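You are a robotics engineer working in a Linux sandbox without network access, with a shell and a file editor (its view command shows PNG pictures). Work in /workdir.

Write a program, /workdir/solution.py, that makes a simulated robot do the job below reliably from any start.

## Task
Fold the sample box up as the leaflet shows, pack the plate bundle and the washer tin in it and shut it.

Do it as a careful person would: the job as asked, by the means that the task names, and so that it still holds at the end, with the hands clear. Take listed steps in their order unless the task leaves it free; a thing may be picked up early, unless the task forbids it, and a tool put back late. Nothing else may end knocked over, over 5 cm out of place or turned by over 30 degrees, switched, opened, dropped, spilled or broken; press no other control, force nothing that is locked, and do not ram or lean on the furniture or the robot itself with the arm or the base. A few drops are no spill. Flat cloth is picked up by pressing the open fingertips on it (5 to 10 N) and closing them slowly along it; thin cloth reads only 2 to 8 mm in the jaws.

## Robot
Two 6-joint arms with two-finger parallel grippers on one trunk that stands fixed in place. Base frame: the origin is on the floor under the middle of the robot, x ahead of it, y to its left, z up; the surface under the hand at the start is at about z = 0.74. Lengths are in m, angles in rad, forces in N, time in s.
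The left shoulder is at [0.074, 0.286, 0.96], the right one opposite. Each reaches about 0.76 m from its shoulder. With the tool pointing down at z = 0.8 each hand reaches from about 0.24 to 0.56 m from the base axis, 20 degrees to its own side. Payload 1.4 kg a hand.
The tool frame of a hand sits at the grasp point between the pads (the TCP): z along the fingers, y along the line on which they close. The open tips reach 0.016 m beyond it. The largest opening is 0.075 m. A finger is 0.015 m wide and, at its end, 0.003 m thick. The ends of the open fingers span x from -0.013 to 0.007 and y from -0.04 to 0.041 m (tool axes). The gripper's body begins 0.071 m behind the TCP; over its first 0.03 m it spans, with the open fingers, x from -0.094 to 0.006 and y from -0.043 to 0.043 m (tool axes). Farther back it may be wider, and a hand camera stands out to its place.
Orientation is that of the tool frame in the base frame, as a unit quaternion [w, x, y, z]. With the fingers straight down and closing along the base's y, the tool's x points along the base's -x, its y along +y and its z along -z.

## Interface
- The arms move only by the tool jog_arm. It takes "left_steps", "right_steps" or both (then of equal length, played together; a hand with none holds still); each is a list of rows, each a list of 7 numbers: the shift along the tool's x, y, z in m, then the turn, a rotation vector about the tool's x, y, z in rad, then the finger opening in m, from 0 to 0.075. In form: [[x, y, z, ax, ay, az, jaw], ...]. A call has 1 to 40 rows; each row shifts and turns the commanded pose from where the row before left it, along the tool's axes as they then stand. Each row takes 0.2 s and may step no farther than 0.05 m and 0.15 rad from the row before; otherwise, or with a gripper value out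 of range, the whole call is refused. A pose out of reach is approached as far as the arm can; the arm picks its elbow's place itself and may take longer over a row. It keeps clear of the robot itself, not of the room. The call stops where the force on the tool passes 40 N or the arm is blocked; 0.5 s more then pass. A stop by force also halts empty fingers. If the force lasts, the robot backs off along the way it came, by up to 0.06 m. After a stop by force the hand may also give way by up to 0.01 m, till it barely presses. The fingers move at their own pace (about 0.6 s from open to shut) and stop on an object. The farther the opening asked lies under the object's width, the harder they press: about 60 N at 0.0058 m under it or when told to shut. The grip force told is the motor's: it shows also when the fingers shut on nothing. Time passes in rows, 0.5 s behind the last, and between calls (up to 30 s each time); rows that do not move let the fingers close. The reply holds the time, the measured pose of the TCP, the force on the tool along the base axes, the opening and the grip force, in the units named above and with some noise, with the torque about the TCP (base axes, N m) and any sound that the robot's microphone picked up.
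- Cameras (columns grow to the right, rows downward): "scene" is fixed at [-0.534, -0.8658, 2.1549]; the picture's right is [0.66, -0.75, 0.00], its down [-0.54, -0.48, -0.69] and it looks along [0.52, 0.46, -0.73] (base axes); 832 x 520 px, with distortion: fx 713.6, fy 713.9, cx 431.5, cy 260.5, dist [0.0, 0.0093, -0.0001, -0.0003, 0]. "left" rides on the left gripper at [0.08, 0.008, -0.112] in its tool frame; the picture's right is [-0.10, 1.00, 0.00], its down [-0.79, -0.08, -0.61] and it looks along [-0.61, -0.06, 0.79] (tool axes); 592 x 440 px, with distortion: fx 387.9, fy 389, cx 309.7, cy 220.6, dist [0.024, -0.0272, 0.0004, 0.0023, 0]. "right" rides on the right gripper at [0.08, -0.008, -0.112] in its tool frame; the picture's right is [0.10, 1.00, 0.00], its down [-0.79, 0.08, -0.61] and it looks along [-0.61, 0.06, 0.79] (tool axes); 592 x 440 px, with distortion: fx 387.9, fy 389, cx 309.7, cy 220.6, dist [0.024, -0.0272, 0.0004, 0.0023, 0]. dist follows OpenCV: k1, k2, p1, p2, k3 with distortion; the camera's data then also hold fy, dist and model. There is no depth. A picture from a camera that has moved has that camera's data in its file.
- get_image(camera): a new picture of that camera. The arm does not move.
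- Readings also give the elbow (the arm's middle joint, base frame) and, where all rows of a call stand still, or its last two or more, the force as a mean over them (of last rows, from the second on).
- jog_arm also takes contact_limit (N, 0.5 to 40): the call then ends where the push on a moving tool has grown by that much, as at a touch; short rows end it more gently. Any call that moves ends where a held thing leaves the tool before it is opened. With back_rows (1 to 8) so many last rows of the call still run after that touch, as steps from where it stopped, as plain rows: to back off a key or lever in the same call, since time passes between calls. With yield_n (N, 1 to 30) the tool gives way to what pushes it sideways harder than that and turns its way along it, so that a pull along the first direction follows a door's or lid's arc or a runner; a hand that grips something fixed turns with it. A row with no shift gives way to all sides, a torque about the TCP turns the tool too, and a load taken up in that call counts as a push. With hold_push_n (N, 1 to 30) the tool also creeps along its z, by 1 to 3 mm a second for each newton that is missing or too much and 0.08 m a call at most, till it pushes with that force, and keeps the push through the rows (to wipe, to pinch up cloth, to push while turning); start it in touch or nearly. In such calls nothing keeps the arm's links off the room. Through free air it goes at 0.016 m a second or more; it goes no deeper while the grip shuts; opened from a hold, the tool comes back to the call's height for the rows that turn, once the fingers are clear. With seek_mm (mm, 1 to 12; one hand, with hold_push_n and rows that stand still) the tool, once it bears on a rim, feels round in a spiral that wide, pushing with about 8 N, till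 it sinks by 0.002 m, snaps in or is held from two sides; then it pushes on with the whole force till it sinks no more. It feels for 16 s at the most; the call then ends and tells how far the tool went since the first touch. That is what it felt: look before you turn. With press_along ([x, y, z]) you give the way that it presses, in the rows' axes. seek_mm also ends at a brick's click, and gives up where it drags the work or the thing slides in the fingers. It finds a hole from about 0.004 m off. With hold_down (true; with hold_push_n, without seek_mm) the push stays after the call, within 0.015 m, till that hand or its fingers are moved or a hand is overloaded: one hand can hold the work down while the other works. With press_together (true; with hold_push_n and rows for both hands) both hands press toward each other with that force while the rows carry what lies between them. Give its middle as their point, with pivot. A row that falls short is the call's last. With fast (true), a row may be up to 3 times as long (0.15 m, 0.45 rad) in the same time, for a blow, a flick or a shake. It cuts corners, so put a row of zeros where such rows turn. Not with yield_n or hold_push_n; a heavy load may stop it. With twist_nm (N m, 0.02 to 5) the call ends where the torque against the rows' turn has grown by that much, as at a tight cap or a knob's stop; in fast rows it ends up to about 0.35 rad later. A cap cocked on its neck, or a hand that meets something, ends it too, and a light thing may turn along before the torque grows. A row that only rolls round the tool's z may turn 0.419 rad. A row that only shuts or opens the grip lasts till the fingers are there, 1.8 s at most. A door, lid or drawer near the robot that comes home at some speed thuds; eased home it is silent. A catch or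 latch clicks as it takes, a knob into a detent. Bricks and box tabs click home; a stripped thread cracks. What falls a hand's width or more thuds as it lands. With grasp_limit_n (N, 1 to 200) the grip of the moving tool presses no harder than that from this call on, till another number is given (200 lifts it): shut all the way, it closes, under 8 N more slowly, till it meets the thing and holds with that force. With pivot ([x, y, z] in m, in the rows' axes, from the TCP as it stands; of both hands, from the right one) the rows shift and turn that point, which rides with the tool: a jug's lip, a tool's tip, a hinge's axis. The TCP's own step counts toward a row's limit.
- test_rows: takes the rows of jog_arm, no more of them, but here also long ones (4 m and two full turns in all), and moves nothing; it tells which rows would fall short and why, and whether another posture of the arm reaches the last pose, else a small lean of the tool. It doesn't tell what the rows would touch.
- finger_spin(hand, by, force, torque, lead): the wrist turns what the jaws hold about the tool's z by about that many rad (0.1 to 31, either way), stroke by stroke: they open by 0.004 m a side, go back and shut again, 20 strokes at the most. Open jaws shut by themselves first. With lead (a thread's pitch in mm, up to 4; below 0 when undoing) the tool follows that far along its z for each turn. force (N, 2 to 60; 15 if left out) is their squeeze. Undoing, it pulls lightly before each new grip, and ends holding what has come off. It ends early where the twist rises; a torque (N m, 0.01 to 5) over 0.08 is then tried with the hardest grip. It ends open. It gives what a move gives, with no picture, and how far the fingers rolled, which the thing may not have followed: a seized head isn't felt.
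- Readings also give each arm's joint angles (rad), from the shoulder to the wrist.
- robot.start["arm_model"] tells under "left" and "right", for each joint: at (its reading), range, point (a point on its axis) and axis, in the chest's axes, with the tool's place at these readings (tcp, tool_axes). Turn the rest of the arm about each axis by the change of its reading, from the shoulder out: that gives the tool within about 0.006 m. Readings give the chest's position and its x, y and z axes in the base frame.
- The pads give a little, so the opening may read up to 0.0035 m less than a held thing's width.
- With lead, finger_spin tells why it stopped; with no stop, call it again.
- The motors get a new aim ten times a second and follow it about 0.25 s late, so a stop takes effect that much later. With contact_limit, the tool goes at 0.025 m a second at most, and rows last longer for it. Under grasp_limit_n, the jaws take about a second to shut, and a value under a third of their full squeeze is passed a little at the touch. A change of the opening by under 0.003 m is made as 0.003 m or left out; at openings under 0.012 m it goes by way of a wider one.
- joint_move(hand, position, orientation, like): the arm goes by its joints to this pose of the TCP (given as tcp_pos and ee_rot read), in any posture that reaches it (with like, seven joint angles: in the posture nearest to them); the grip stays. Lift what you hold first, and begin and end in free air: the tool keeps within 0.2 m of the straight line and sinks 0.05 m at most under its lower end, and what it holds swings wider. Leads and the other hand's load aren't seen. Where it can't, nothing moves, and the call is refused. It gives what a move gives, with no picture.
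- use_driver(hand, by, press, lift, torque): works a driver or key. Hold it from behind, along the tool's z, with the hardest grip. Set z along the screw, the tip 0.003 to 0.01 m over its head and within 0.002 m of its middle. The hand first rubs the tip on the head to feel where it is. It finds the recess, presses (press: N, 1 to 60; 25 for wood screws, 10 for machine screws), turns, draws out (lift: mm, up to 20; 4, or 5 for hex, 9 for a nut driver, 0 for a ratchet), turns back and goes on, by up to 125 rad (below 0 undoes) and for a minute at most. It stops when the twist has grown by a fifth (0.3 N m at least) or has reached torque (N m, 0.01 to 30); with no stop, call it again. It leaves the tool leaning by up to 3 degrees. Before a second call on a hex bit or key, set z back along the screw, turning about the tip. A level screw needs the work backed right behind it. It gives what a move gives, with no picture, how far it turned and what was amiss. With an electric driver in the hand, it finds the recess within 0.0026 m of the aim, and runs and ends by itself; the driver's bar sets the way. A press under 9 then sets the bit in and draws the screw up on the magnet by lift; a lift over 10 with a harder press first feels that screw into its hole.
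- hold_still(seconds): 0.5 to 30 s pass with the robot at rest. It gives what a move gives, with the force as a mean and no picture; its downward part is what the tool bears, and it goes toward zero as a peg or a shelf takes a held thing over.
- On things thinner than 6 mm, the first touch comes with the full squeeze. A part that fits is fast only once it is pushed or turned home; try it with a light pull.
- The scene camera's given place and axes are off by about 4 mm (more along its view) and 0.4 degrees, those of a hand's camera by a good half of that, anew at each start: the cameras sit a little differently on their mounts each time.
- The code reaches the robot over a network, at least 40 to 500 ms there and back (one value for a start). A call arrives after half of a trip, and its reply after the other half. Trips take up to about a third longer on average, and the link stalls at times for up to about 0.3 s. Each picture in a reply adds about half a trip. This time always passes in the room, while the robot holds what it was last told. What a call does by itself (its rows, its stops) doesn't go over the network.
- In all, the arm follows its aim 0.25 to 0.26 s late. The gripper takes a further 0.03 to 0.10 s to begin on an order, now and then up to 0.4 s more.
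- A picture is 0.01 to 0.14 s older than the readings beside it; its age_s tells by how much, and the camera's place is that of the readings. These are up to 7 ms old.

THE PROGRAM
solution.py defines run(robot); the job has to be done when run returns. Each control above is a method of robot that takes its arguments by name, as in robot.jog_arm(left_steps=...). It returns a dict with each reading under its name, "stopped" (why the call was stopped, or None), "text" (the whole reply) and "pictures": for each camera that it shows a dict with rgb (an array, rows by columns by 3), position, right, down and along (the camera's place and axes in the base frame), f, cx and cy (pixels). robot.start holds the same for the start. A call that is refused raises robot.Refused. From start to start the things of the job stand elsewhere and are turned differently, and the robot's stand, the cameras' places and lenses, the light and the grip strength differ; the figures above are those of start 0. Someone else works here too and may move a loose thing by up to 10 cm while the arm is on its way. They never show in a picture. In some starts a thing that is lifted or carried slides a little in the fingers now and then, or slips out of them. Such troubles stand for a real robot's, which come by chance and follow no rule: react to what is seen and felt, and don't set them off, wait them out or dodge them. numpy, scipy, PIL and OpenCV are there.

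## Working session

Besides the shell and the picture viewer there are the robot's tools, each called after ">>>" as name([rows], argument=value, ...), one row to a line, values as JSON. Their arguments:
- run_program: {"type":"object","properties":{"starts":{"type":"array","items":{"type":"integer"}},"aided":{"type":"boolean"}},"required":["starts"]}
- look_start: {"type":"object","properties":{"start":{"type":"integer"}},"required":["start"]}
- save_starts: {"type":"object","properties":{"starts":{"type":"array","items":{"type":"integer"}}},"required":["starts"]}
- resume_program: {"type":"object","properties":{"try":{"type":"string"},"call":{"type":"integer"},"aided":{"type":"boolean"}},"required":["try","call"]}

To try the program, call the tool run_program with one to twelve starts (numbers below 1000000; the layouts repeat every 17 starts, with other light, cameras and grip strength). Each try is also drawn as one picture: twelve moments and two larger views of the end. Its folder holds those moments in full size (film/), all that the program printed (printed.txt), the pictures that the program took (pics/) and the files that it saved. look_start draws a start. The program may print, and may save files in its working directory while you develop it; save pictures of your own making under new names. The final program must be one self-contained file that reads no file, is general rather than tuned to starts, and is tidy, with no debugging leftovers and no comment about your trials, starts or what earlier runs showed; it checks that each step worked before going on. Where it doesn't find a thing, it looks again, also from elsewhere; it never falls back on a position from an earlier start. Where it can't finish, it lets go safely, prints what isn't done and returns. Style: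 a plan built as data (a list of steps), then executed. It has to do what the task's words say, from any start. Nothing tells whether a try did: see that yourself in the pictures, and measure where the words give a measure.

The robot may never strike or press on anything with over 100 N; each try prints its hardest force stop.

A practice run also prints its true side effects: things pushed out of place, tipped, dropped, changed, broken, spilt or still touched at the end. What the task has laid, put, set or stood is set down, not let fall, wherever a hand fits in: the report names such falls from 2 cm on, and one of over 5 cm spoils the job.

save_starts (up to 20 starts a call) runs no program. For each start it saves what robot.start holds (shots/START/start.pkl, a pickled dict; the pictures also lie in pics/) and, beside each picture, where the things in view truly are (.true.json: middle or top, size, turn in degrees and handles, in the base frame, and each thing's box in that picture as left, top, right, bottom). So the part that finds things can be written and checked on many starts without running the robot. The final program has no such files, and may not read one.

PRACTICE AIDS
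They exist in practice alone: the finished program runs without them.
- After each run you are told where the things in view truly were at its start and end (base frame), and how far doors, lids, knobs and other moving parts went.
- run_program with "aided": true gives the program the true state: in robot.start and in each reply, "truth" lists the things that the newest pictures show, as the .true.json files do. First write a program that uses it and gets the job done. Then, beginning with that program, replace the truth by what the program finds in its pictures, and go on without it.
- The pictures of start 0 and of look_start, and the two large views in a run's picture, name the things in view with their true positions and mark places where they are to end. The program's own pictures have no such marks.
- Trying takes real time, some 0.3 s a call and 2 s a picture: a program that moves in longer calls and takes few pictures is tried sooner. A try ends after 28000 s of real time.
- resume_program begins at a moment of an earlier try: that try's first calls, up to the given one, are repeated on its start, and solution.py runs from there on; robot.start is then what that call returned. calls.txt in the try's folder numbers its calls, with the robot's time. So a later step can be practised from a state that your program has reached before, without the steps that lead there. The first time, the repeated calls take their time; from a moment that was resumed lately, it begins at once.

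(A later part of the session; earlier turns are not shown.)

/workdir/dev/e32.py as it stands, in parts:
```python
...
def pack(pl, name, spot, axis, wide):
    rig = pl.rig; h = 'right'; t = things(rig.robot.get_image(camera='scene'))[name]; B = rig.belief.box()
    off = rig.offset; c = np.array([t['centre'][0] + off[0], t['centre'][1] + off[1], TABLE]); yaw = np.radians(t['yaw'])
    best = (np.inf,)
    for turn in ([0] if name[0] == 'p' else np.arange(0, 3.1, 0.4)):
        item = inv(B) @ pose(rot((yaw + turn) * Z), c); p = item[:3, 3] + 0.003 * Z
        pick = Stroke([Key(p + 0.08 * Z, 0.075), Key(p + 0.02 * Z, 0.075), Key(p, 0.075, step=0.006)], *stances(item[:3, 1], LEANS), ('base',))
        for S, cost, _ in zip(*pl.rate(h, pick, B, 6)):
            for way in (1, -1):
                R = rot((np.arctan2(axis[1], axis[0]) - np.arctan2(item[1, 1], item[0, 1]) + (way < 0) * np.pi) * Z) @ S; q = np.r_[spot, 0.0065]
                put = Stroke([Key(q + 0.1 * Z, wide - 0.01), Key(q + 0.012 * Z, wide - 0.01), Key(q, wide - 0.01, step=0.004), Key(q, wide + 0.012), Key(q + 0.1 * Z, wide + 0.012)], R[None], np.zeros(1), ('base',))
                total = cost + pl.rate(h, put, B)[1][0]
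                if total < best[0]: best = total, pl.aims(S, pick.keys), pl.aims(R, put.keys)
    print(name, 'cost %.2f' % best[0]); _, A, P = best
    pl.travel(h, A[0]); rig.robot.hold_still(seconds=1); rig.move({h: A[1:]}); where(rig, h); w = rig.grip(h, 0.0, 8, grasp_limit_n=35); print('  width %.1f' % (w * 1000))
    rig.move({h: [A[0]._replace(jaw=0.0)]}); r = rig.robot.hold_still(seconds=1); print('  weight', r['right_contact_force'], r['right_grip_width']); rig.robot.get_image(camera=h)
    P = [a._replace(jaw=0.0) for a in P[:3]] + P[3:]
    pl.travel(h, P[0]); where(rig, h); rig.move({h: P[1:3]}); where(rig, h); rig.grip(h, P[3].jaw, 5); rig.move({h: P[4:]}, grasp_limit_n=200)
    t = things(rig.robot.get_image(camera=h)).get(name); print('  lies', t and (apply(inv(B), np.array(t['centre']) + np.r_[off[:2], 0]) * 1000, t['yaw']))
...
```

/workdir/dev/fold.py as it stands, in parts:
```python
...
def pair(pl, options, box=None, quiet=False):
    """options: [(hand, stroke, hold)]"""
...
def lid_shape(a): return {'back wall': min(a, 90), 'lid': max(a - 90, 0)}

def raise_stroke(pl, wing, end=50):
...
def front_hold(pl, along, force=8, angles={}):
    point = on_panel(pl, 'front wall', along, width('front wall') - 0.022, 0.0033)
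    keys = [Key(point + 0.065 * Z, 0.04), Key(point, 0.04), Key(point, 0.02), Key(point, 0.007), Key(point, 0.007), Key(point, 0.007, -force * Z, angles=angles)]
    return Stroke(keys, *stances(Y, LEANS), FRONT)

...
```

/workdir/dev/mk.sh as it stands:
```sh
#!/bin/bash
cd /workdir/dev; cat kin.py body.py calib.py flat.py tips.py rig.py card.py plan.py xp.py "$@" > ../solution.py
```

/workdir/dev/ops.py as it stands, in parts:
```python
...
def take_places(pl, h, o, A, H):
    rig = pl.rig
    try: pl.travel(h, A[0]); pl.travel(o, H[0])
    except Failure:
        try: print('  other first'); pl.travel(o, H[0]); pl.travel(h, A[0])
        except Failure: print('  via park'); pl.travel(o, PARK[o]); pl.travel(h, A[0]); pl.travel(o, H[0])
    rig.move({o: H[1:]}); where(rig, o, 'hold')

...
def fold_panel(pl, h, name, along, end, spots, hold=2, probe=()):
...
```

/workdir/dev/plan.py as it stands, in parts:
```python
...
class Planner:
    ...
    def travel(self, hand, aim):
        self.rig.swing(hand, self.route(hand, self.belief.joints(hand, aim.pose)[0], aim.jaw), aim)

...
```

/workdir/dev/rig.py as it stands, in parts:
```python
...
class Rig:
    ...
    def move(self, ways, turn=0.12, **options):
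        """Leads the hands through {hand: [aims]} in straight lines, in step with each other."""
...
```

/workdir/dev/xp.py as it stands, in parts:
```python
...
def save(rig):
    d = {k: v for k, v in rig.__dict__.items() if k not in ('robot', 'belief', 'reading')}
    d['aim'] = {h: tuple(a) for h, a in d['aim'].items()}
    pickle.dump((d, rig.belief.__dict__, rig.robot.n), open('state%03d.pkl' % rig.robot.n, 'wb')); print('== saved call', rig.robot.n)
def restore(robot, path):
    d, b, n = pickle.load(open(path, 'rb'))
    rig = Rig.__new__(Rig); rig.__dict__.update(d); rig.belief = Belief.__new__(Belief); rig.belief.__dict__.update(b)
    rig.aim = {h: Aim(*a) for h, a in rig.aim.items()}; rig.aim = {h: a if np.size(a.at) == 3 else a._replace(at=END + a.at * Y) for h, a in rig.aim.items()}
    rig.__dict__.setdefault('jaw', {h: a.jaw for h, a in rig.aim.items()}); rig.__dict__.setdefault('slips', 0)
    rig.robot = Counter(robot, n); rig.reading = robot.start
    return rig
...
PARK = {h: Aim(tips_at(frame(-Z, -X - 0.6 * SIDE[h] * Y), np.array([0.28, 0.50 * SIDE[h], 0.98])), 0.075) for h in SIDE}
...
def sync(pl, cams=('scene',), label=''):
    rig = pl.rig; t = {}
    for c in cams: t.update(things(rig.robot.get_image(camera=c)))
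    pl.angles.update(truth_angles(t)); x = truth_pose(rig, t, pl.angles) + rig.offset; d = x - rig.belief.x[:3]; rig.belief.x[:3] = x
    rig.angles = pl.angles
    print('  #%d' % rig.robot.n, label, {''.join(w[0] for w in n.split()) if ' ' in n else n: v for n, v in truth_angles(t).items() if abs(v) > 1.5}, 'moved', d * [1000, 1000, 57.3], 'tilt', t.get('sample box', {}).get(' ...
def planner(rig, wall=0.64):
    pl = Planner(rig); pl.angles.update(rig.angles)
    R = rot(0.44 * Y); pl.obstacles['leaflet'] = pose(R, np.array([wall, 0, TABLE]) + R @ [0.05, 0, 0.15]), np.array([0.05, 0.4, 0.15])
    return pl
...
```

```bash
cd /workdir/dev; cat flat.py tips.py rig.py card.py plan.py
```

```text
CARD = 0.003
WING = [(82.2, 143.5), (90, 145), (98, 150.5), (108, 159), (116, 170), (129.5, 194), (129.5, 265), (82.2, 282.5)]
HALF = [(0, -198.2), (31, -198.2), (33.5, -201.5), (62.5, -201.5), (65, -198.2), (81.3, -198.2), (84.6, -140), (87, -138.3),
        (131, -138.3), (140.3, -119.5), (140.3, -78.2), (141.8, -78.2), (141.8, 78.2), (140.3, 78.2), (140.3, 119.5), (131, 138.3),
        (83.3, 138.3), (83.3, 143.5)] + WING[1:-1] + [(83.3, 282.2), (83.3, 290.5), (77.3, 290.5), (66, 336), (0, 336)]
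OUTLINE = np.array(HALF[1:-1] + [(-x, y) for x, y in HALF[-2:0:-1]]) / 1000


def project(picture, P):
    """The pixels of points given in the camera's frame."""
    z = np.maximum(P[..., 2], 1e-3)
    x, y = np.clip(P[..., 0] / z, -1.3, 1.3), np.clip(P[..., 1] / z, -1.3, 1.3)
    k1, k2, p1, p2, k3 = picture.get('dist', np.zeros(5))
    r = x * x + y * y
    g = 1 + r * (k1 + r * (k2 + r * k3))
    return np.stack([picture['f'] * (x * g + 2 * p1 * x * y + p2 * (r + 2 * x * x)) + picture['cx'],
                     picture.get('fy', picture['f']) * (y * g + p1 * (r + 2 * y * y) + 2 * p2 * x * y) + picture['cy']], -1)


def edge_points(poly, step):
    P, N = [], []
    for a, b in zip(poly, np.roll(poly, -1, 0)):
        L = np.linalg.norm(b - a)
        if L < 0.007: continue
        d = (b - a) / L
        for t in np.linspace(0.002, L - 0.002, max(int(L / step), 2)):
            P.append([*(a + d * t), CARD]); N.append([d[1], -d[0], 0])
    return np.array(P), np.array(N)


def find_edges(img, uv, nv, reach, free):
    s = np.arange(-reach - 2, reach + 2.01, 0.5)
    pts = uv[:, None] + nv[:, None] * s[None, :, None]
    prof = map_coordinates(img, [pts[..., 1], pts[..., 0]], order=1, mode='nearest')
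    ok = map_coordinates(free, [pts[..., 1], pts[..., 0]], order=0, mode='constant', cval=0) > 0
    g = (prof[:, :-4] - prof[:, 4:]) * (ok[:, :-4] & ok[:, 4:]); s = s[2:-2]
    k = np.clip(g.argmax(1), 1, len(s) - 2); i = np.arange(len(k))
    a, b, c = g[i, k - 1], g[i, k], g[i, k + 1]
    off = s[k] + 0.25 * np.clip((a - c) / np.minimum(a - 2 * b + c, -1e-6), -2, 2)
    return off, b * ok[i, k + 2] * ok[:, len(ok[0]) // 2] * (np.abs(s[k]) < reach - 0.4)


def free_mask(cam, T, jaw):
    h, w = cam['rgb'].shape[:2]
    free = np.ones((h, w), np.uint8)
    for s in (-1, 1):
        y = s * jaw / 2
        P = [[x, y + s * t, z] for x, t, z in ((0.008, -0.001, 0.017), (0.008, 0.004, 0.017), (-0.01, -0.001, 0.017), (-0.01, 0.004, 0.017), (0.008, 0.019, -0.071),
                                               (0.008, -0.001, -0.071), (-0.09, -0.001, -0.062), (-0.09, 0.017, -0.062), (0.008, 0.016, -0.045))]
        cv2.fillConvexPoly(free, cv2.convexHull(project(cam, apply(T, P)).astype(np.int32)), 0)
    P = [[x, y, z] for x in (0.008, -0.09) for y in (-0.056, 0.056) for z in (-0.069, -0.09)]
    cv2.fillConvexPoly(free, cv2.convexHull(project(cam, apply(T, P)).astype(np.int32)), 0)
    free = cv2.erode(free, np.ones((13, 13), np.uint8))
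    free[:2] = free[-2:] = 0; free[:, :2] = free[:, -2:] = 0
    return free


def fit_flat(cam, V, spread, free, reaches=(40, 30, 20, 12, 8, 5, 3, 3)):
    P, N = edge_points(OUTLINE, 0.004)
    img = cv2.GaussianBlur(cam['rgb'][:, :, 2].astype(np.float32), (0, 0), 0.8)
    tot = np.zeros(6); prior = np.linalg.inv(spread * 2)
    for reach in reaches:
        T = V @ small(tot)
        W = apply(T, P); uv = project(cam, W)
        tv = project(cam, apply(T, P + 0.001 * np.cross(N, Z))) - uv
        nv = unit(np.column_stack([tv[:, 1], -tv[:, 0]]))
        nv *= np.sign(((project(cam, apply(T, P + 0.001 * N)) - uv) * nv).sum(1))[:, None]
        off, g = find_edges(img, uv, nv, reach, free)
        use = (g > 15) & (W[:, 2] > 0.03)
        if use.sum() < 15: return None
        J = ((project(cam, apply(T @ small(np.eye(6) * 1e-5), P[use])) - uv[use]) * nv[use]).sum(-1).T / 1e-5
        r = off[use]; d = np.zeros(6)
        for s in (reach, reach / 2, reach / 3, max(reach / 5, 0.7)):
            w = 1 / (1 + ((r - J @ d) / s) ** 2) ** 2 / max(1, reach / 4) ** 2
            H = J.T @ (w[:, None] * J)
            d = np.linalg.solve(H + prior, J.T @ (w * r) - prior @ tot)
        tot += d
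    res = r - J @ d
    return dict(T=V @ small(tot), H=H, n=int((np.abs(res) < 1.5).sum()), of=len(res), rms=float(np.sqrt(np.median(res ** 2))))


FINGER_END = np.array([0.0057, 0.0021, TIP])


def finger_end(picture, near):
    """The pixel at which a finger ends, close to this one; None against a dark or broken background."""
    u, v = np.round(near).astype(int) - [20, 22]
    patch = cv2.resize(picture['rgb'][v:v + 44, u:u + 40, 0].astype(np.float32), None, fx=4, fy=4, interpolation=cv2.INTER_CUBIC)
    dark, light = np.percentile(patch[-24:], 10), np.percentile(patch[:120], 35)
    count, labels, stats, _ = cv2.connectedComponentsWithStats((patch < (dark + light) / 2).astype(np.uint8))
    if light < dark + 45 or count < 2:
        return None
    blob = 1 + stats[1:, cv2.CC_STAT_AREA].argmax()
    top = stats[blob, cv2.CC_STAT_TOP]
    columns = np.nonzero(labels[top:top + 10] == blob)[1]
    if not 8 < top < 150 or not 12 < np.ptp(columns) < 48:
        return None
    return (np.array([columns.mean(), top]) - 1.5) / 4 + [u, v]


def learn_finger_ends(belief, hand, picture, jaw):
    """Fixes the camera's mount by where it sees the open fingers."""
    k = belief.AT[hand] + 18
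    for side in (1, -1):
        end = (FINGER_END + Y * jaw / 2) * [1, side, 1]
        predicted = lambda x: project(picture, apply(inv(belief.mount[hand] @ small(x[..., k:k + 6])), end))
        near, J = belief.slope(predicted, belief.x)
        found = finger_end(picture, near)
        if found is not None and (found - near) @ np.linalg.solve(J @ belief.P @ J.T + np.eye(2), found - near) < 20:
            belief.learn(lambda x: predicted(x) - found, np.eye(2))


# ---------------------------------------------------------------- moving the arms

MOST_LEAD = 0.1, 0.29
NONE = np.zeros(3)
Aim = namedtuple('Aim', 'pose jaw force at step', defaults=(NONE, END, 0.02))


class Failure(Exception):
    """A step did not work."""


def tips_at(R, point, across=0.0):
    """The tool pose that puts the finger ends (or the point that far across them) there."""
    return pose(R, point - R @ END - R[..., 1] * np.asarray(across)[..., None])


def blend(A, B, share):
    """Poses between A and B; the finger ends go straight."""
    R = A[:3, :3] @ rot(share[:, None] * rotvec(A[:3, :3].T @ B[:3, :3]))
    a, b = apply(A, END), apply(B, END)
    return tips_at(R, a + share[:, None] * (b - a))


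def lead(hand, q, force, at):
    """How far the joints must be asked beyond their places for a point of the tool to exert a force, and what share
    of the force they can be asked for."""
    frames = chain(hand, q)
    point = frames[6][..., :3, 3] + (frames[6][..., :3, :3] @ at[..., None])[..., 0]
    extra = torques(frames, point, force) * (1 / STIFFNESS + FLEX)
    change = fk(hand, q + extra) - frames[6]
    far, turned = np.linalg.norm(change[..., :3, 3], axis=-1), np.linalg.norm(change[..., :3, :3], axis=(-1, -2)) / np.sqrt(2)
    share = 1 / np.maximum(1, np.maximum(far / MOST_LEAD[0], turned / MOST_LEAD[1]))
    return extra * share[..., None], share


class Rig:
    """Moves the soft arms to true poses: it asks for as much more as friction and the wanted force take up."""

    def __init__(self, robot):
        self.robot, self.reading, self.belief = robot, robot.start, Belief(robot.start)
        self.sent = {h: read_pose(robot.start, h) for h in SIDE}
        self.q = {h: self.joints(h) for h in SIDE}
        self.lag = {h: np.zeros(6) for h in SIDE}
        self.jaw = {h: min(0.075, robot.start[h + '_grip_width']) for h in SIDE}
        self.aim = {h: Aim(self.belief.tool(h, self.q[h]), self.jaw[h]) for h in SIDE}
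        self.slips = 0

    def joints(self, hand):
        return ik(hand, read_pose(self.reading, hand))[0]

    def load(self, hand):
        """The joint torques with which the arm presses."""
        return STIFFNESS * (ik(hand, self.sent[hand])[0] - self.joints(hand))

    def tool(self, hand):
        return self.belief.tool(hand, self.joints(hand) - FLEX * self.load(hand))

    def tips(self, hand, at=END):
        return apply(self.tool(hand), at)

    def miss(self, hand):
        """How far the working finger's end is from where it is meant to be."""
        aim = self.aim[hand]
        return self.tips(hand, aim.at) - apply(aim.pose, aim.at)

    def anchor(self, hand):
        """Makes the commanded pose known."""
        T = read_pose(self.reading, hand)
        x, y, z, w = Rotation.from_matrix(T[:3, :3]).as_quat()
        self.reading = self.robot.joint_move(hand=hand, position=T[:3, 3].tolist(), orientation=[w, x, y, z])
        self.sent[hand] = T

    def settle(self):
        """Takes the arms as they stand."""
        for h in SIDE:
            self.anchor(h)
            self.q[h], self.lag[h] = ik(h, self.sent[h])[0], np.zeros(6)
            self.aim[h] = Aim(self.belief.tool(h, self.q[h]), self.jaw[h])

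    def commands(self, hand, qs, loads):
        out = []
        for q, extra in zip(qs, lead(hand, qs, loads[:, :3], loads[:, 3:])[0]):
            self.lag[hand] = np.clip(self.lag[hand] + 4 * (q - self.q[hand]), -DEAD_BAND, DEAD_BAND)
            self.q[hand] = q
            out.append(np.clip(q + extra + self.lag[hand], LIMITS[:, 0] + 0.01, LIMITS[:, 1] - 0.01))
        return fk(hand, np.array(out))

    def send(self, goals, **options):
        """Commands {hand: [(pose, opening)]}, a row or more for each. A stop because a grip lost its hold drops
        the push of both hands; that is taken up again."""
        rows, at = [], {h: self.sent[h] for h in goals}
        for i, goal in enumerate(zip(*goals.values())):
            steps = [as_vector(inv(at[h]) @ T) for h, (T, _) in zip(goals, goal)]
            n = 1 + int(max(max(np.linalg.norm(s[:3]) / 0.045, np.linalg.norm(s[3:]) / 0.14) for s in steps))
            ways = {h: blend(at[h], T, np.arange(1, n + 1) / n) for h, (T, _) in zip(goals, goal)}
            for k in range(n):
                row = {h: as_vector(inv(at[h]) @ ways[h][k]).tolist() + [float(jaw)] for h, (_, jaw) in zip(goals, goal)}
                at = {h: ways[h][k] for h in goals}
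                rows.append((i, row, at))
        for first in range(0, len(rows), 40):
            part = rows[first:first + 40]
            self.reading = self.robot.jog_arm(**{h + '_steps': [row[h] for _, row, _ in part] for h in goals}, **options)
            why = self.reading['stopped'] or ('out of reach' if 'out of reach' in self.reading['text'] else None)
            stop_row = re.search(r'in row (\d+)', why or '')
            i, row, at = part[min(int(stop_row.group(1)), len(part)) - 1 if stop_row else -1]
            for h in goals:
                self.sent[h], self.jaw[h] = at[h], row[h][6]
            if why and 'left the tool' in why:
                self.slips += 1
                rest = {h: [(self.sent[h], self.jaw[h])] * 2 for h in SIDE}
                for h in SIDE:
                    self.anchor(h)
                self.send(rest)
                return self.send({h: goal[i:] for h, goal in goals.items()}, **options)
            if why:
                self.settle()
                raise Failure('an arm was stopped: ' + why)

    def play(self, tracks, **options):
        """Runs {hand: (joint angles, openings, forces with their places)}."""
        self.send({h: list(zip(self.commands(h, qs, forces), jaws)) for h, (qs, jaws, forces) in tracks.items()}, **options)

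    def move(self, ways, turn=0.12, **options):
        """Leads the hands through {hand: [aims]} in straight lines, in step with each other."""
        poses, jaws, forces = ({h: [] for h in ways} for _ in range(3))
        for aims in zip(*ways.values()):
            n = 1
            for h, aim in zip(ways, aims):
                now = self.aim[h]
                n = max(n, np.linalg.norm(apply(aim.pose, END) - apply(now.pose, END)) / aim.step,
                        np.linalg.norm(as_vector(inv(now.pose) @ aim.pose)[3:]) / turn, np.linalg.norm(aim.force - now.force) / 3)
            share = np.arange(1, np.ceil(n) + 1) / np.ceil(n)
            for h, aim in zip(ways, aims):
                now, self.aim[h] = self.aim[h], aim
                poses[h] += list(blend(now.pose, aim.pose, share))
                jaws[h] += list(now.jaw + share * (aim.jaw - now.jaw))
                forces[h] += list(np.linspace(np.r_[now.force, now.at], np.r_[aim.force, aim.at], len(share) + 1)[1:])
        tracks = {}
        for h in ways:
            qs, margin = self.belief.joints(h, np.array(poses[h]))
            if margin.min() < 0:
                raise Failure('the %s hand cannot reach' % h)
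            tracks[h] = qs, jaws[h], np.array(forces[h])
        self.play(tracks, **options)

    def grip(self, hand, jaw, rows=3, **options):
        """Opens or shuts the fingers where they stand."""
        self.aim[hand] = self.aim[hand]._replace(jaw=jaw)
        self.send({hand: [(self.sent[hand], jaw)] * rows}, **options)
        return self.reading[hand + '_grip_width']

    def swing(self, hand, postures, aim):
        """Leads a hand by its joints through these postures, the last of which is the aim's."""
        qs = [self.q[hand]]
        for q in postures:
            qs += list(np.linspace(qs[-1], q, 2 + int(np.abs((q - qs[-1]) * [1.4, 1.4, 1.4, 1, 1, 1]).max() / 0.12))[1:])
        self.play({hand: (np.array(qs[1:]), [aim.jaw] * len(qs), np.zeros((len(qs) - 1, 6)))})
        self.aim[hand] = aim


# ---------------------------------------------------------------- the box: panels in the flat blank's frame (mm)

CARD = 0.003
Panel = namedtuple('Panel', 'parent hinge out outline')


def flat_blank():
    """Each panel with a point of its crease, the way from there to its far edge, and its outline, which
    begins and ends on the crease."""
    def both(half):
        return half + [(-x, y) for x, y in half[::-1]]

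    drawn = {'base': (None, (0, 0), (0, 1), both([(86.5, -81.6), (86.5, 81.6)])),
             'front wall': ('base', (0, -81.6), (0, -1), both([(87.5, -81.6), (87.5, -136.7)])),
             'wall top': ('front wall', (0, -136.7), (0, -1), both([(86, -136.7), (84.6, -143.3)])),
             'inner wall': ('wall top', (0, -143.3), (0, -1), both([(84.6, -143.3), (81.3, -198.2), (65, -198.2), (62.5, -201.5),
                                                                    (33.5, -201.5), (31, -198.2)])),
             'back wall': ('base', (0, 81.6), (0, 1), both([(83.3, 81.6), (83.3, 136.6)])),
             'lid': ('back wall', (0, 136.6), (0, 1), both([(83.3, 136.6), (83.3, 289.6)])),
             'flap': ('lid', (0, 289.6), (0, 1), both([(77.3, 290.5), (66, 336)]))}
    for s, side in ((1, 'right'), (-1, 'left')):
        drawn[side + ' side'] = 'base', (86.5 * s, 0), (s, 0), [(x * s, y) for x, y in ((86.5, -78.2), (141.8, -78.2), (141.8, 78.2), (86.5, 78.2))]
        drawn[side + ' wing'] = 'lid', (82.2 * s, 213), (s, 0), [(x * s, y) for x, y in (
            (82.2, 143.5), (90, 145), (98, 150.5), (108, 159), (116, 170), (129.5, 194), (129.5, 265), (82.2, 282.5))]
        for e, end in ((-1, 'front'), (1, 'back')):
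            drawn['%s %s ear' % (side, end)] = side + ' side', (114.9 * s, 78.2 * e), (0, e), [(x * s, y * e) for x, y in (
                (89.5, 78.2), (89.5, 138.3), (131, 138.3), (140.3, 119.5), (140.3, 78.2))]
    return {name: Panel(parent, np.r_[np.array(hinge) / 1000, CARD / 2], np.r_[out, 0.0], np.array(outline) / 1000)
            for name, (parent, hinge, out, outline) in drawn.items()}


PANELS = flat_blank()
CREASES = list(PANELS)[1:]


def crease_axis(name):
    return np.cross(PANELS[name].out, Z)


def panel_poses(angles):
    """For each panel, what carries its points from the flat blank to the box folded by {crease: degrees};
    the panel named under 'held' stays on the table."""
    poses = {'base': np.eye(4)}
    for name in CREASES:
        R = rot(np.radians(angles.get(name, 0.0))[..., None] * crease_axis(name))
        poses[name] = poses[PANELS[name].parent] @ pose(R, PANELS[name].hinge - R @ PANELS[name].hinge)
    back = inv(poses[angles.get('held', 'base')])
    return {name: back @ T for name, T in poses.items()}


def panel_blocks(box, angles):
    blocks = []
    for name, T in panel_poses(angles).items():
        low, high = PANELS[name].outline.min(0), PANELS[name].outline.max(0)
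        blocks.append((box @ T @ pose(p=np.r_[(low + high) / 2, CARD / 2]), np.r_[(high - low) / 2, CARD / 2]))
    return blocks


# ---------------------------------------------------------------- choosing how to hold the hands, and how to get there

Key = namedtuple('Key', 'point jaw force finger tilt angles step', defaults=(NONE, NONE, NONE, {}, 0.02))
Key.__doc__ = """A moment of a stroke, in the box's frame: where the finger on the side `finger` ends (or the middle between
both), the force exerted, a turn added to the hand's stance, and the creases that differ from now."""
Stroke = namedtuple('Stroke', 'keys stances costs touches', defaults=((),))


def stances(closing, leans, swivels=(0,), cants=(0,)):
    """Tool orientations that close along a level way: leaning in the fingers' plane, swivelled about the
    upright and canted sideways, each either way round, with how far they are from upright."""
    found, costs = [], []
    for way in (1, -1):
        for lean in leans:
            for swivel in swivels:
                for cant in cants:
                    found.append(rot(swivel * Z) @ frame(-Z, np.cross(Z, closing) * way) @ rot(lean * Y) @ rot(cant * X))
                    costs.append(0.5 * lean ** 2 + 2 * cant ** 2 + (8 * swivel ** 2 if len(swivels) < 8 else 0))
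    return np.array(found), np.array(costs)


def key_across(stance, key):
    return key.jaw / 2 * np.sign(stance[..., 1] @ key.finger)


def key_pose(box, stance, key):
    R = rot(key.tilt) @ stance
    return box @ tips_at(R, key.point + np.maximum(0.008 * R[..., 2:, 0], -0.002 * R[..., 2:, 0]) * Z, key_across(stance, key))


def strain(gap, wanted):
    return 3 * np.maximum(0, 1 - gap / wanted) ** 2 + 100 * (gap < 0)


class Planner:
    """Knows what stands in the arms' way."""

    def __init__(self, rig):
        self.rig, self.belief = rig, rig.belief
        self.angles = dict.fromkeys(CREASES, 0.0)
        self.obstacles = {}

    def room_gap(self, balls):
        gaps = [block_gaps(balls, T, half).min(-1) for T, half in self.obstacles.values()]
        return np.min(gaps + [trunk_gap(balls) - 0.008], 0)

    def box_gap(self, balls, angles, touches=()):
        """The gap to table and box; the finger ends may touch, and whole fingers the panels named."""
        n = len(FINGER)
        index = np.arange(balls.shape[-2])
        ends = (index < 2 * n) & (FINGER[index % n, 2] > -0.004) & bool(touches)
        gap = (balls[..., ~ends, 2] - balls[..., ~ends, 3] - TABLE).min(-1)
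        low = (balls[..., 2] - balls[..., 3]).reshape(-1, len(index)).min(0)
        for name, (T, half) in zip(PANELS, panel_blocks(self.belief.box(), {**self.angles, **angles})):
            used = ~(index < 2 * n if name in touches else ends) & (low < T[2, 3] + np.abs(T[2, :3]) @ half + 0.03)
            if used.any():
                gap = np.minimum(gap, block_gaps(balls[..., used, :], T, half).min(-1))
        return gap

    def resting(self, hand):
        return arm_balls(hand, self.rig.q[hand], self.rig.aim[hand].jaw)

    def rate(self, hand, stroke, box, keep=40):
        """The best stances for a stroke, with their costs and the arm's shape at each key."""
        q, margin = self.belief.joints(hand, np.stack([key_pose(box, stroke.stances, k) for k in stroke.keys], 1))
        extra, share = lead(hand, q, np.array([box[:3, :3] @ k.force for k in stroke.keys]), END)
        asked = q + extra
        spare = np.minimum(asked - LIMITS[:, 0], LIMITS[:, 1] - asked).min(-1)
        cost = stroke.costs + 8 * (1 - share.min(1)) ** 2 + strain(np.minimum(margin, spare + 0.1).min(1) - 0.04, 0.2)
        fit = np.argsort(cost)[:6 * keep]
        q, asked, cost, shapes = q[fit], asked[fit], cost[fit], []
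        room = box_room = 1.0
        for i, key in enumerate(stroke.keys):
            balls, ahead = arm_balls(hand, q[:, i], key.jaw), arm_balls(hand, asked[:, i], key.jaw)
            room = np.minimum(room, np.minimum(self.room_gap(balls), trunk_gap(ahead) - 0.006))
            box_room = np.minimum(box_room, self.box_gap(balls, key.angles, stroke.touches))
            shapes.append(np.stack([balls, ahead], 1))
        cost = cost + strain(room, 0.025) + strain(box_room, 0.008)
        best = np.argsort(cost)[:keep]
        return stroke.stances[fit[best]], cost[best], np.concatenate(shapes, 1)[best]

    def choose(self, strokes, box=None, together=False):
        """The cost and the stances of {hand: stroke}; the second hand, if any, stays at its last key."""
        box = self.belief.box() if box is None else box
        (hand, stroke), *rest = strokes.items()
        found, costs, shapes = self.rate(hand, stroke, box)
        if not rest:
            costs = costs + strain(ball_gap(shapes, self.resting(OTHER[hand])).min(-1), 0.03)
            return costs.min(), {hand: found[costs.argmin()]}
        others, other_costs, other_shapes = self.rate(*rest[0], box, 80)
        sums = costs[:, None] + other_costs
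        best = np.inf, None
        for i, j in zip(*np.unravel_index(np.argsort(sums, None), sums.shape)):
            if sums[i, j] >= min(best[0], 100) and best[1]:
                break
            gap = ball_gap(shapes[i], other_shapes[j]).min() if together else min(ball_gap(shapes[i], other_shapes[j, k]).min() for k in (-2, -1))
            if sums[i, j] + strain(gap, 0.03) < best[0]:
                best = sums[i, j] + strain(gap, 0.03), {hand: found[i], OTHER[hand]: others[j]}
        return best

    def path_gap(self, hand, qs, jaw):
        balls = arm_balls(hand, qs, jaw)
        return np.minimum(np.minimum(self.room_gap(balls), self.box_gap(balls, {})), ball_gap(balls, self.resting(OTHER[hand])))

    def route(self, hand, goal, jaw):
        """Joint angles that lead clear of everything to the goal: straight, or by way of a posture between."""
        start, jaw = self.rig.q[hand], max(jaw, self.rig.aim[hand].jaw)
        if ball_gap(arm_balls(hand, goal, jaw), self.resting(OTHER[hand])) < 0.012:
            raise Failure('the other arm is in the way')
        wanted = np.minimum(0.025, 0.8 * self.path_gap(hand, np.array([start, goal]), jaw))
        share = np.linspace(0, 1, 15)
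        needed = np.interp(share, [0, 0.25, 0.75, 1], [wanted[0], 0.025, 0.025, wanted[1]]) - 0.002
        if (self.path_gap(hand, start + share[:, None] * (goal - start), jaw) > needed).all():
            return [goal]
        rng, best = np.random.default_rng(0), (-np.inf, None)
        for spread in (0.15, 0.25, 0.35, 0.5, 0.7):
            vias = (start + goal) / 2 + spread * (rng.normal(size=(40, 6)) * [0.7, 0.7, 0.7, 1, 0.7, 0.7] + [0, -1, 0, 0, 0, 0])
            vias = np.clip(vias, LIMITS[:, 0] + 0.15, LIMITS[:, 1] - 0.15)
            vias = vias[ik(hand, fk(hand, vias))[1] > 0.1]
            fine = np.linspace(0, 1, 25)[:, None]
            paths = start + np.minimum(2 * fine, 1) * (vias[:, None] - start) + np.maximum(2 * fine - 1, 0) * (goal - vias[:, None])
            slack = (self.path_gap(hand, paths, jaw) - np.interp(fine[:, 0], share, needed)).min(1)
            best = max(best, (slack.max(), vias[slack.argmax()]), key=lambda b: b[0])
            if best[0] > 0:
                break
        if best[0] < -0.012:
            raise Failure('the %s hand finds no free way' % hand)
        return [best[1], goal]

    def travel(self, hand, aim):
        self.rig.swing(hand, self.route(hand, self.belief.joints(hand, aim.pose)[0], aim.jaw), aim)

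    def aims(self, stance, keys):
        box = self.belief.box()
        return [Aim(key_pose(box, stance, k), k.jaw, box[:3, :3] @ k.force, END + key_across(stance, k) * Y, k.step) for k in keys]
```

```bash
cd /workdir/dev; cat e30.py e31.py; cat last.sh; ls ../runs | tail -8; cat ../runs/062_start11/printed.txt | cut -c1-220
```

```text
WATCH = ['right wing', 'lid', 'back wall']
def run(robot):
    rig = restore(robot, '/workdir/runs/057_start11/state273.pkl'); pl = planner(rig, 0.66); name = 'right wing'
    st = panel_stroke(pl, name, 0, 168, pl.angles[name])
    h, o, st, A, H = pair(pl, [('right', st, hold_stroke(np.array([-0.02, 0.17, CARD]), on='lid', angles={name: 168}))]); take_places(pl, h, o, A, H)
    A = touch_down(rig, h, A[1:4], A); pk(rig, h, 'down'); save(rig)
    for k, a in list(zip(st.keys, A))[4:12]:
        rig.move({h: [a]}); print(k.point * 1000, k.force, '%.0f' % k.angles[name], end=' '); pk(rig, h, '')
WATCH = ['back wall', 'lid', 'flap', 'left wing', 'right wing', 'left back ear', 'right back ear']
def pq(rig, h, label=''):
    B = inv(rig.belief.box()); t = things(rig.robot.get_image(camera='scene')); t.update(things(rig.robot.get_image(camera=h)))
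    print('#%d' % rig.robot.n, label, apply(B, rig.tips(h)) * 1000, 'miss', B[:3, :3] @ rig.miss(h) * 1000, 'F', B[:3, :3] @ rig.reading[h + '_contact_force'], [t.get(tname(n), {}).get('now') for n in WATCH], t.get('sample box', {}).get('tilt'))
def run(robot):
    rig = restore(robot, '/workdir/runs/060_start11/state292.pkl'); pl = planner(rig, 0.66)
    h, o, st, A, H = pair(pl, [('right', raise_stroke(pl, w), front_hold(pl, a)) for w in ('right wing',) for a in (-0.03, 0.03)]); take_places(pl, h, o, A, H)
    rig.move({h: A[1:9]}); pq(rig, h, 'up'); rig.robot.hold_still(seconds=2)
    rig.move({h: A[9:]}); sync(pl, (h, o, 'scene')); save(rig)
    st = shut_stroke(pl); cost, R = pl.choose({h: st}); A = pl.aims(R[h], st.keys); print('cost', cost)
    pl.travel(h, A[0]); rig.move({h: A[1:6]}); pq(rig, h); rig.move({h: A[6:9]}); pq(rig, h); rig.move({h: A[9:12]}); pq(rig, h); save(rig)
    unpinch(rig, o); pl.angles.update(st.keys[11].angles); pl.travel(o, PARK[o]); save(rig)
    for a in A[12:]: rig.move({h: [a]}); pq(rig, h)
    save(rig)
    for F in (5, 12, 20): rig.move({h: [A[-1]._replace(force=-F * Z)] * 2}); pq(rig, h, F)
    rig.move({h: [A[-1]._replace(force=NONE), A[-1]._replace(force=NONE, pose=up(A[-1].pose, 0.1))]}); pq(rig, h); rig.robot.hold_still(seconds=8); pq(rig, h); save(rig)
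#!/bin/bash
cd /workdir; d=$(ls -d runs/* | tail -1); echo $d $(date +%T); cat $d/printed.txt | grep -v '^  File\|^    '
055_start11
056_start11
057_start11
058_start11
059_start11
060_start11
061_start11
062_start11
plate bundle cost 0.02
  798s  r aim [ 65.7 385.6   3.4] miss [-0.9  1.5  0.6] F [ 0.4 -0.3 -0.6] w 74.8 lag 5mm 1deg
  width 46.4
  !! #299 stopped in row 5 (right hand): the held thing left the tool; the comma
  weight [0.9, -0.5, -0.5] 0.0
  817s  r aim [ 30.   15.  106.9] miss [ 1.  -0.8 -0.8] F [2.7 1.6 0.6] w 0.0 lag 1mm 1deg
  820s  r aim [30.  15.   6.9] miss [ 1.7 -1.6 -0.3] F [-1.6 -1.8  0. ] w 0.0 lag 4mm 1deg
  lies (array([101.6, 407.5,   8. ]), -49.0)
== saved call 310
washer tin cost 0.08
  834s  r aim [-122.3  430.4    3.8] miss [ 1.4  0.5 -1.8] F [ 1.4 -0.6  1.2] w 75.0 lag 3mm 0deg
  width 52.4
  weight [1.0, 0.4, -1.5] 0.0524
  846s  r aim [-35.   15.  107.3] miss [ 1.5 -1.3  0.4] F [ 2.6  2.5 -1.8] w 52.4 lag 6mm 1deg
  849s  r aim [-35.   15.    7.3] miss [ 4.4  1.  -0.9] F [-0.1  0.4  1.6] w 52.4 lag 4mm 0deg
  lies (array([-32.3,  15.7,  11. ]), -173.0)
  #325  {'fw': 89.5, 'wt': 90.3, 'iw': 89.0, 'rs': 89.8, 'rfe': 89.6, 'rbe': 84.7, 'ls': 90.4, 'lw': 101.4, 'lfe': 89.6, 'lbe': 86.0} moved [ 0.   0.1 -0. ] tilt 0
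== saved call 325
pair right cost 0.05 [ 0.  -0.3 -1. ] [ 0.   1.  -0.3] hold [ 30.  -78.6  34.6] [-0.  0. -1.] [ 1.  0. -0.] time 0.2
  866s hold l aim [ 30.  -78.6  34.6] miss [ 0.5 -1.3 -1.6] F [ 0.7  0.8 10.8] w 9.2 lag 16mm 2deg
  #334  {'fw': 89.6, 'wt': 90.3, 'iw': 90.1, 'bw': 13.9, 'flap': 101.5, 'rs': 89.7, 'rw': 91.0, 'rfe': 89.6, 'rbe': 85.4, 'ls': 90.4, 'lfe': 89.6} moved [0.8 0.1 0.4] tilt 0
== saved call 334
cost 115.3078314697183
#338  [  1.5  18.7 173.1] miss [ 1.5 -1.9 -0.7] F [1.5 2.3 0.2] [90.4, 29.5, 101.5, 101.4, 91.0, 90.0, 90.0] 0
#341  [  1.5  18.7 173.1] miss [ 1.5 -1.9 -0.7] F [1.5 2.3 0.2] [90.4, 29.6, 101.5, 101.4, 91.0, 90.0, None] 0
== saved call 341
#346  [  0.9  19.3 173.4] miss [ 0.9 -1.3 -0.5] F [1.1 2.  1. ] [90.4, 26.6, 99.0, None, 91.0, 90.0, None] 0
  #349  {'fw': 89.5, 'wt': 89.5, 'iw': 89.7, 'bw': 90.4, 'lid': 26.6, 'flap': 102.1, 'rs': 89.7, 'rw': 90.9, 'rfe': 89.6, 'ls': 90.3, 'lw': 101.3, 'lbe': 90.0} moved [-2.2  6.9 -0.9] tilt 0
== saved call 349
#352  [  0.2  -1.8 156.5] miss [ 0.2  0.5 -1.3] F [-0.1  1.1 -0.2] [90.4, 40.6, 101.9, 101.3, 90.9, 90.0, None] 0
#355  [  0.  -20.7 136.6] miss [ 0.   0.7 -0.8] F [0.8 2.2 0.6] [90.4, 53.0, 101.8, None, 90.9, 90.0, None] 0
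#358  [  0.  -37.1 110.1] miss [ 0.   1.6 -3.4] F [0.6 1.4 1. ] [90.4, 67.1, 101.5, None, 90.9, 90.0, None] 0
#361  [ -0.3 -44.7  85.5] miss [-0.3  3.  -1.6] F [0.1 0.6 1.1] [90.4, 78.9, 101.4, 101.3, 90.9, 90.0, None] 0
#364  [ -0.3 -47.6  56.8] miss [-0.3  3.3 -2.5] F [-0.7 -0.   0.7] [90.4, 92.1, 101.2, 101.3, 90.9, 90.0, None] 0
== saved call 364
#367 5 [ -0.2 -48.7  56.3] miss [-0.2  2.2 -3. ] F [-1.   0.6  5.7] [90.4, 92.5, 102.0, None, 90.9, 90.0, None] 0
#370 12 [ -1.2 -49.4  56.7] miss [-1.2  1.5 -2.5] F [-0.7 -1.9 13.1] [90.4, 92.6, 102.4, None, 90.9, 90.0, None] 0
#373 20 [ -0.7 -49.4  56.4] miss [-0.7  1.5 -2.9] F [ 0.9  0.6 12.9] [90.4, 92.6, 102.9, None, 90.9, 90.0, None] 0
#376  [ -2.  -49.1 156.6] miss [-2.   1.8 -2.6] F [-0.3  0.5 -0.2] [None, 55.1, 101.2, 101.3, 90.8, 87.4, 86.9] 0
#379  [ -2.  -49.1 156.6] miss [-2.   1.8 -2.6] F [-0.3  0.5 -0.2] [None, 55.1, 101.2, 101.3, 90.8, 87.4, 86.9] 0
== saved call 379
```

```bash
cd /workdir/dev; python3 - <<'E'
s=open('e32.py').read()
head=s[:s.index('def run')].replace('grasp_limit_n=35','grasp_limit_n=60')
open('pack.py','w').write(head)
open('e33.py','w').write('''
def run(robot):
    rig = restore(robot, '/workdir/runs/057_start11/state251.pkl'); pl = planner(rig, 0.66)
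    fold_panel(pl, 'right', 'right wing', 0, 168, [(-0.02, 0.17, 'lid')], 6); save(rig)
    fold_panel(pl, 'right', 'flap', -0.035, 108, [(0, 0.11, 'back wall')], 8); save(rig)
    pl.travel('left', PARK['left'])
    pack(pl, 'plate bundle', (0.03, 0.015), X, 0.047); save(rig); pack(pl, 'washer tin', (-0.035, 0.015), Y, 0.054); sync(pl, ('right', 'scene')); save(rig)
    h, o, st, A, H = pair(pl, [('right', raise_stroke(pl, 'right wing'), front_hold(pl, a, 8, lid_shape(120))) for a in (-0.055, -0.03, 0.03, 0.055)]); take_places(pl, h, o, A, H)
    rig.move({h: A[1:9]}); rig.robot.hold_still(seconds=4)
    rig.move({h: A[9:]}); sync(pl, (h, o, 'scene')); save(rig)
''')
E
./mk.sh fold.py ops.py pack.py e33.py
```

```text
(no output)
```

>>> resume_program(try="057_start11", call=251, aided=true)

```text
start 11: the program ran to its end; ended at 811 s after 60 calls; force stops 0; side effects: sample box front is still touched; sample box inner is still touched; picture: runs/063_start11/film.png
truly, at the start (base frame, m): sample box middle [0.434, 0.087, 0.741], turned -180.0 degrees; plate bundle middle [0.375, -0.301, 0.748], turned -54.0 degrees; sample box inside top [0.434, 0.085, 0.743], turned -180.0 degrees; washer tin middle [0.567, -0.323, 0.748], turned -119.0 degrees; folded work shirt middle [0.49, 0.546, 0.769], turned -89.0 degrees; sample box inner wall middle [0.434, 0.257, 0.741], turned to -0.0 degrees (shut 90.0, open 0.0); sample box right front ear middle [0.32, 0.194, 0.741], turned to -0.0 degrees (shut 90.0, open 0.0); folded work shirt middle [0.507, 0.551, 0.749], turned -91.0 degrees; sample box wall top middle [0.434, 0.227, 0.741], turned to -0.0 degrees (shut 90.0, open 0.0); sample box front wall middle [0.434, 0.196, 0.741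], turned to -0.0 degrees (shut 90.0, open 0.0); top tool cabinet drawer middle [-0.1, -0.717, 0.872], slid to 0.0 (shut 0.0, open 0.375); sample box lid flap middle [0.435, -0.226, 0.741], turned to 0.0 degrees (shut 90.0, open 0.0); sample box right side middle [0.32, 0.087, 0.741], turned to -0.0 degrees (shut 90.0, open 0.0); sample box left front ear middle [0.548, 0.195, 0.741], turned to -0.0 degrees (shut 90.0, open 0.0); second tool cabinet drawer middle [-0.1, -0.717, 0.779], slid to 0.0 (shut 0.0, open 0.375); sample box right lid wing middle [0.331, -0.13, 0.741], turned to 0.0 degrees (shut 90.0, open 0.0)
truly, at the end (base frame, m): sample box middle [0.398, 0.087, 0.741], turned -176.0 degrees; plate bundle middle [0.364, 0.066, 0.751], turned 95.0 degrees; sample box inside top [0.398, 0.085, 0.743], turned -176.0 degrees; washer tin middle [0.436, 0.071, 0.751], turned -175.0 degrees; sample box left front ear middle [0.449, 0.169, 0.769], turned to 89.6 degrees (shut 90.0, open 0.0); sample box wall top middle [0.393, 0.165, 0.796], turned to 90.9 degrees (shut 90.0, open 0.0); sample box inner wall middle [0.393, 0.162, 0.769], turned to 89.6 degrees (shut 90.0, open 0.0); sample box front wall middle [0.393, 0.168, 0.769], turned to 89.8 degrees (shut 90.0, open 0.0); sample box right front ear middle [0.336, 0.161, 0.769], turned to 89.6 degrees (shut 90.0, open 0.0); sample box left side middle [0.484, 0.093, 0.769], turned to 90.7 degrees (shut 90.0, open 0.0); sample box right side middle [0.312, 0.081, 0.769], turned to 89.7 degrees (shut 90.0, open 0.0); sample box right back ear middle [0.347, 0.002, 0.769], turned to 84.7 degrees (shut 90.0, open 0.0); sample box right lid wing middle [0.311, -0.137, 0.746], turned to 10.9 degrees (shut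 90.0, open 0.0); sample box left back ear middle [0.461, 0.01, 0.769], turned to 85.4 degrees (shut 90.0, open 0.0); sample box lid middle [0.413, -0.126, 0.742], turned to -0.2 degrees (shut 90.0, open 0.0); sample box back wall middle [0.406, -0.022, 0.742], turned to 0.1 degrees (shut 90.0, open 0.0)
truly, parts that move: sample box inner wall turns from 90 (shut) to 0 (open) degrees: -0 at the start, -0 to 89.6 on the way, 89.6 at the end; sample box right front ear turns from 90 (shut) to 0 (open) degrees: -0 at the start, -0 to 89.6 on the way, 89.6 at the end; sample box wall top turns from 90 (shut) to 0 (open) degrees: -0 at the start, -0 to 90.9 on the way, 90.9 at the end; sample box front wall turns from 90 (shut) to 0 (open) degrees: -0 at the start, -0 to 89.9 on the way, 89.8 at the end; top tool cabinet drawer slides from 0 (shut) to 375 (open) mm: 0 at the start, 0 to 0 on the way, 0 at the end; sample box lid flap turns from 90 (shut) to 0 (open) degrees: 0 at the start, 0 to 117.4 on the way, 68.8 at the end; sample box right side turns from 90 (shut) to 0 (open) degrees: -0 at the start, -0 to 90.4 on the way, 89.7 at the end; sample box left front ear turns from 90 (shut) to 0 (open) degrees: -0 at the start, -0 to 89.6 on the way, 89.6 at the end
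   9.5] miss [-3.   3.   4.7] F [5.4 3.9 9. ] w 18.4 lag 16mm 3deg
  #257 want 168 {'fw': 89.5, 'wt': 90.4, 'iw': 88.8, 'flap': 6.5, 'rs': 89.8, 'rw': 11.0, 'rbe': 84.8, 'ls': 90.8, 'lw': 101.4, 'lbe': 85.4} moved [1.7 0.5 1. ] tilt 0
  #262 free {'wt': 90.4, 'iw': 88.8, 'flap': 6.5, 'rs': 89.8, 'rw': 11.0, 'rbe': 84.8, 'ls': 90.8, 'lw': 101.4, 'lfe': 89.6, 'lbe': 85.4} moved [-0. -0.  0.] tilt 0
== saved call 262
--- flap
pair right cost 0.02 [-0.1  0.  -1. ] [ 1.   0.  -0.1] hold [  0. 110.   3.] [ 0.2  0.1 -1. ] [0.8 0.6 0.2] time 0.4
  696s hold l aim [  0.  110.    4.6] miss [ 4.8  2.5 -0.8] F [ 1.4 -0.1 24.4] w 50.0 lag 95mm 13deg
  down r 0.2
  703s  r aim [-35.  280.7  34.1] miss [ 0.9 -6.9  1.7] F [3.  3.8 1.1] w 28.2 lag 15mm 2deg
  #268 want 108 {'fw': 89.5, 'wt': 90.4, 'iw': 88.8, 'flap': 116.7, 'rs': 89.8, 'rw': 11.0, 'rbe': 84.8, 'ls': 90.8, 'lw': 101.4, 'lbe': 85.4} moved [ 0.   0.1 -0. ] tilt 0
  #273 free {'fw': 89.5, 'wt': 90.4, 'iw': 88.9, 'flap': 68.8, 'rs': 89.7, 'rw': 11.0, 'rbe': 84.7, 'ls': 90.8, 'lw': 101.4, 'lbe': 85.4} moved [ 0.1  0.2 -0. ] tilt 0
== saved call 273
plate bundle cost 0.02
  732s  r aim [ 53.9 385.9   3.4] miss [-0.3  1.8  1. ] F [-0.1 -0.3  0.1] w 75.0 lag 5mm 0deg
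  width 46.2
  weight [1.3, -0.3, -4.2] 0.0462
  746s  r aim [ 30.   15.  106.9] miss [  4.    5.5 -14.3] F [ 3.5  3.  -4.6] w 46.2 lag 13mm 2deg
  749s  r aim [30.  15.   6.9] miss [6.7 6.6 1.2] F [0.2 0.6 4. ] w 46.2 lag 8mm 2deg
  lies (array([35.8, 18.1, 11. ]), 95.0)
== saved call 287
washer tin cost 0.08
  763s  r aim [-135.8  423.     3.8] miss [ 0.7  3.2 -0.4] F [0.3 0.5 0. ] w 75.0 lag 6mm 0deg
  width 52.2
  weight [0.4, -0.4, -0.9] 0.0522
  774s  r aim [-35.   15.  107.3] miss [-0.1  1.8 -5.3] F [-2.3 -2.  -0.8] w 52.2 lag 5mm 1deg
  777s  r aim [-35.   15.    7.3] miss [ 2.7  3.3 -1.2] F [ 0.2 -0.   2.5] w 52.2 lag 4mm 1deg
  lies (array([-36.5,  17.8,  11. ]), -175.0)
  #302  {'fw': 89.5, 'wt': 90.4, 'iw': 88.9, 'rs': 89.7, 'rfe': 89.6, 'rbe': 84.7, 'ls': 90.8, 'lw': 101.4, 'lfe': 89.6, 'lbe': 85.4} moved [-0.   0.1 -0.1] tilt 0
== saved call 302
pair right cost 0.08 [ 0.  -0.3 -1. ] [ 0.   1.  -0.3] hold [-30.  -78.6  34.6] [ 0.2  0.  -1. ] [1.  0.  0.2] time 0.4
  795s hold l aim [-30.  -78.6  36.2] miss [ 1.8 -0.4 -2.7] F [-2.4  0.6  8.1] w 9.2 lag 23mm 1deg
  #311  {'fw': 89.8, 'wt': 90.9, 'iw': 89.6, 'rs': 89.7, 'rw': 10.9, 'rfe': 89.6, 'rbe': 84.7, 'ls': 90.7, 'lfe': 89.6, 'lbe': 85.4} moved [ 0.2 -1.3 -0.2] tilt 0
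== saved call 311
```

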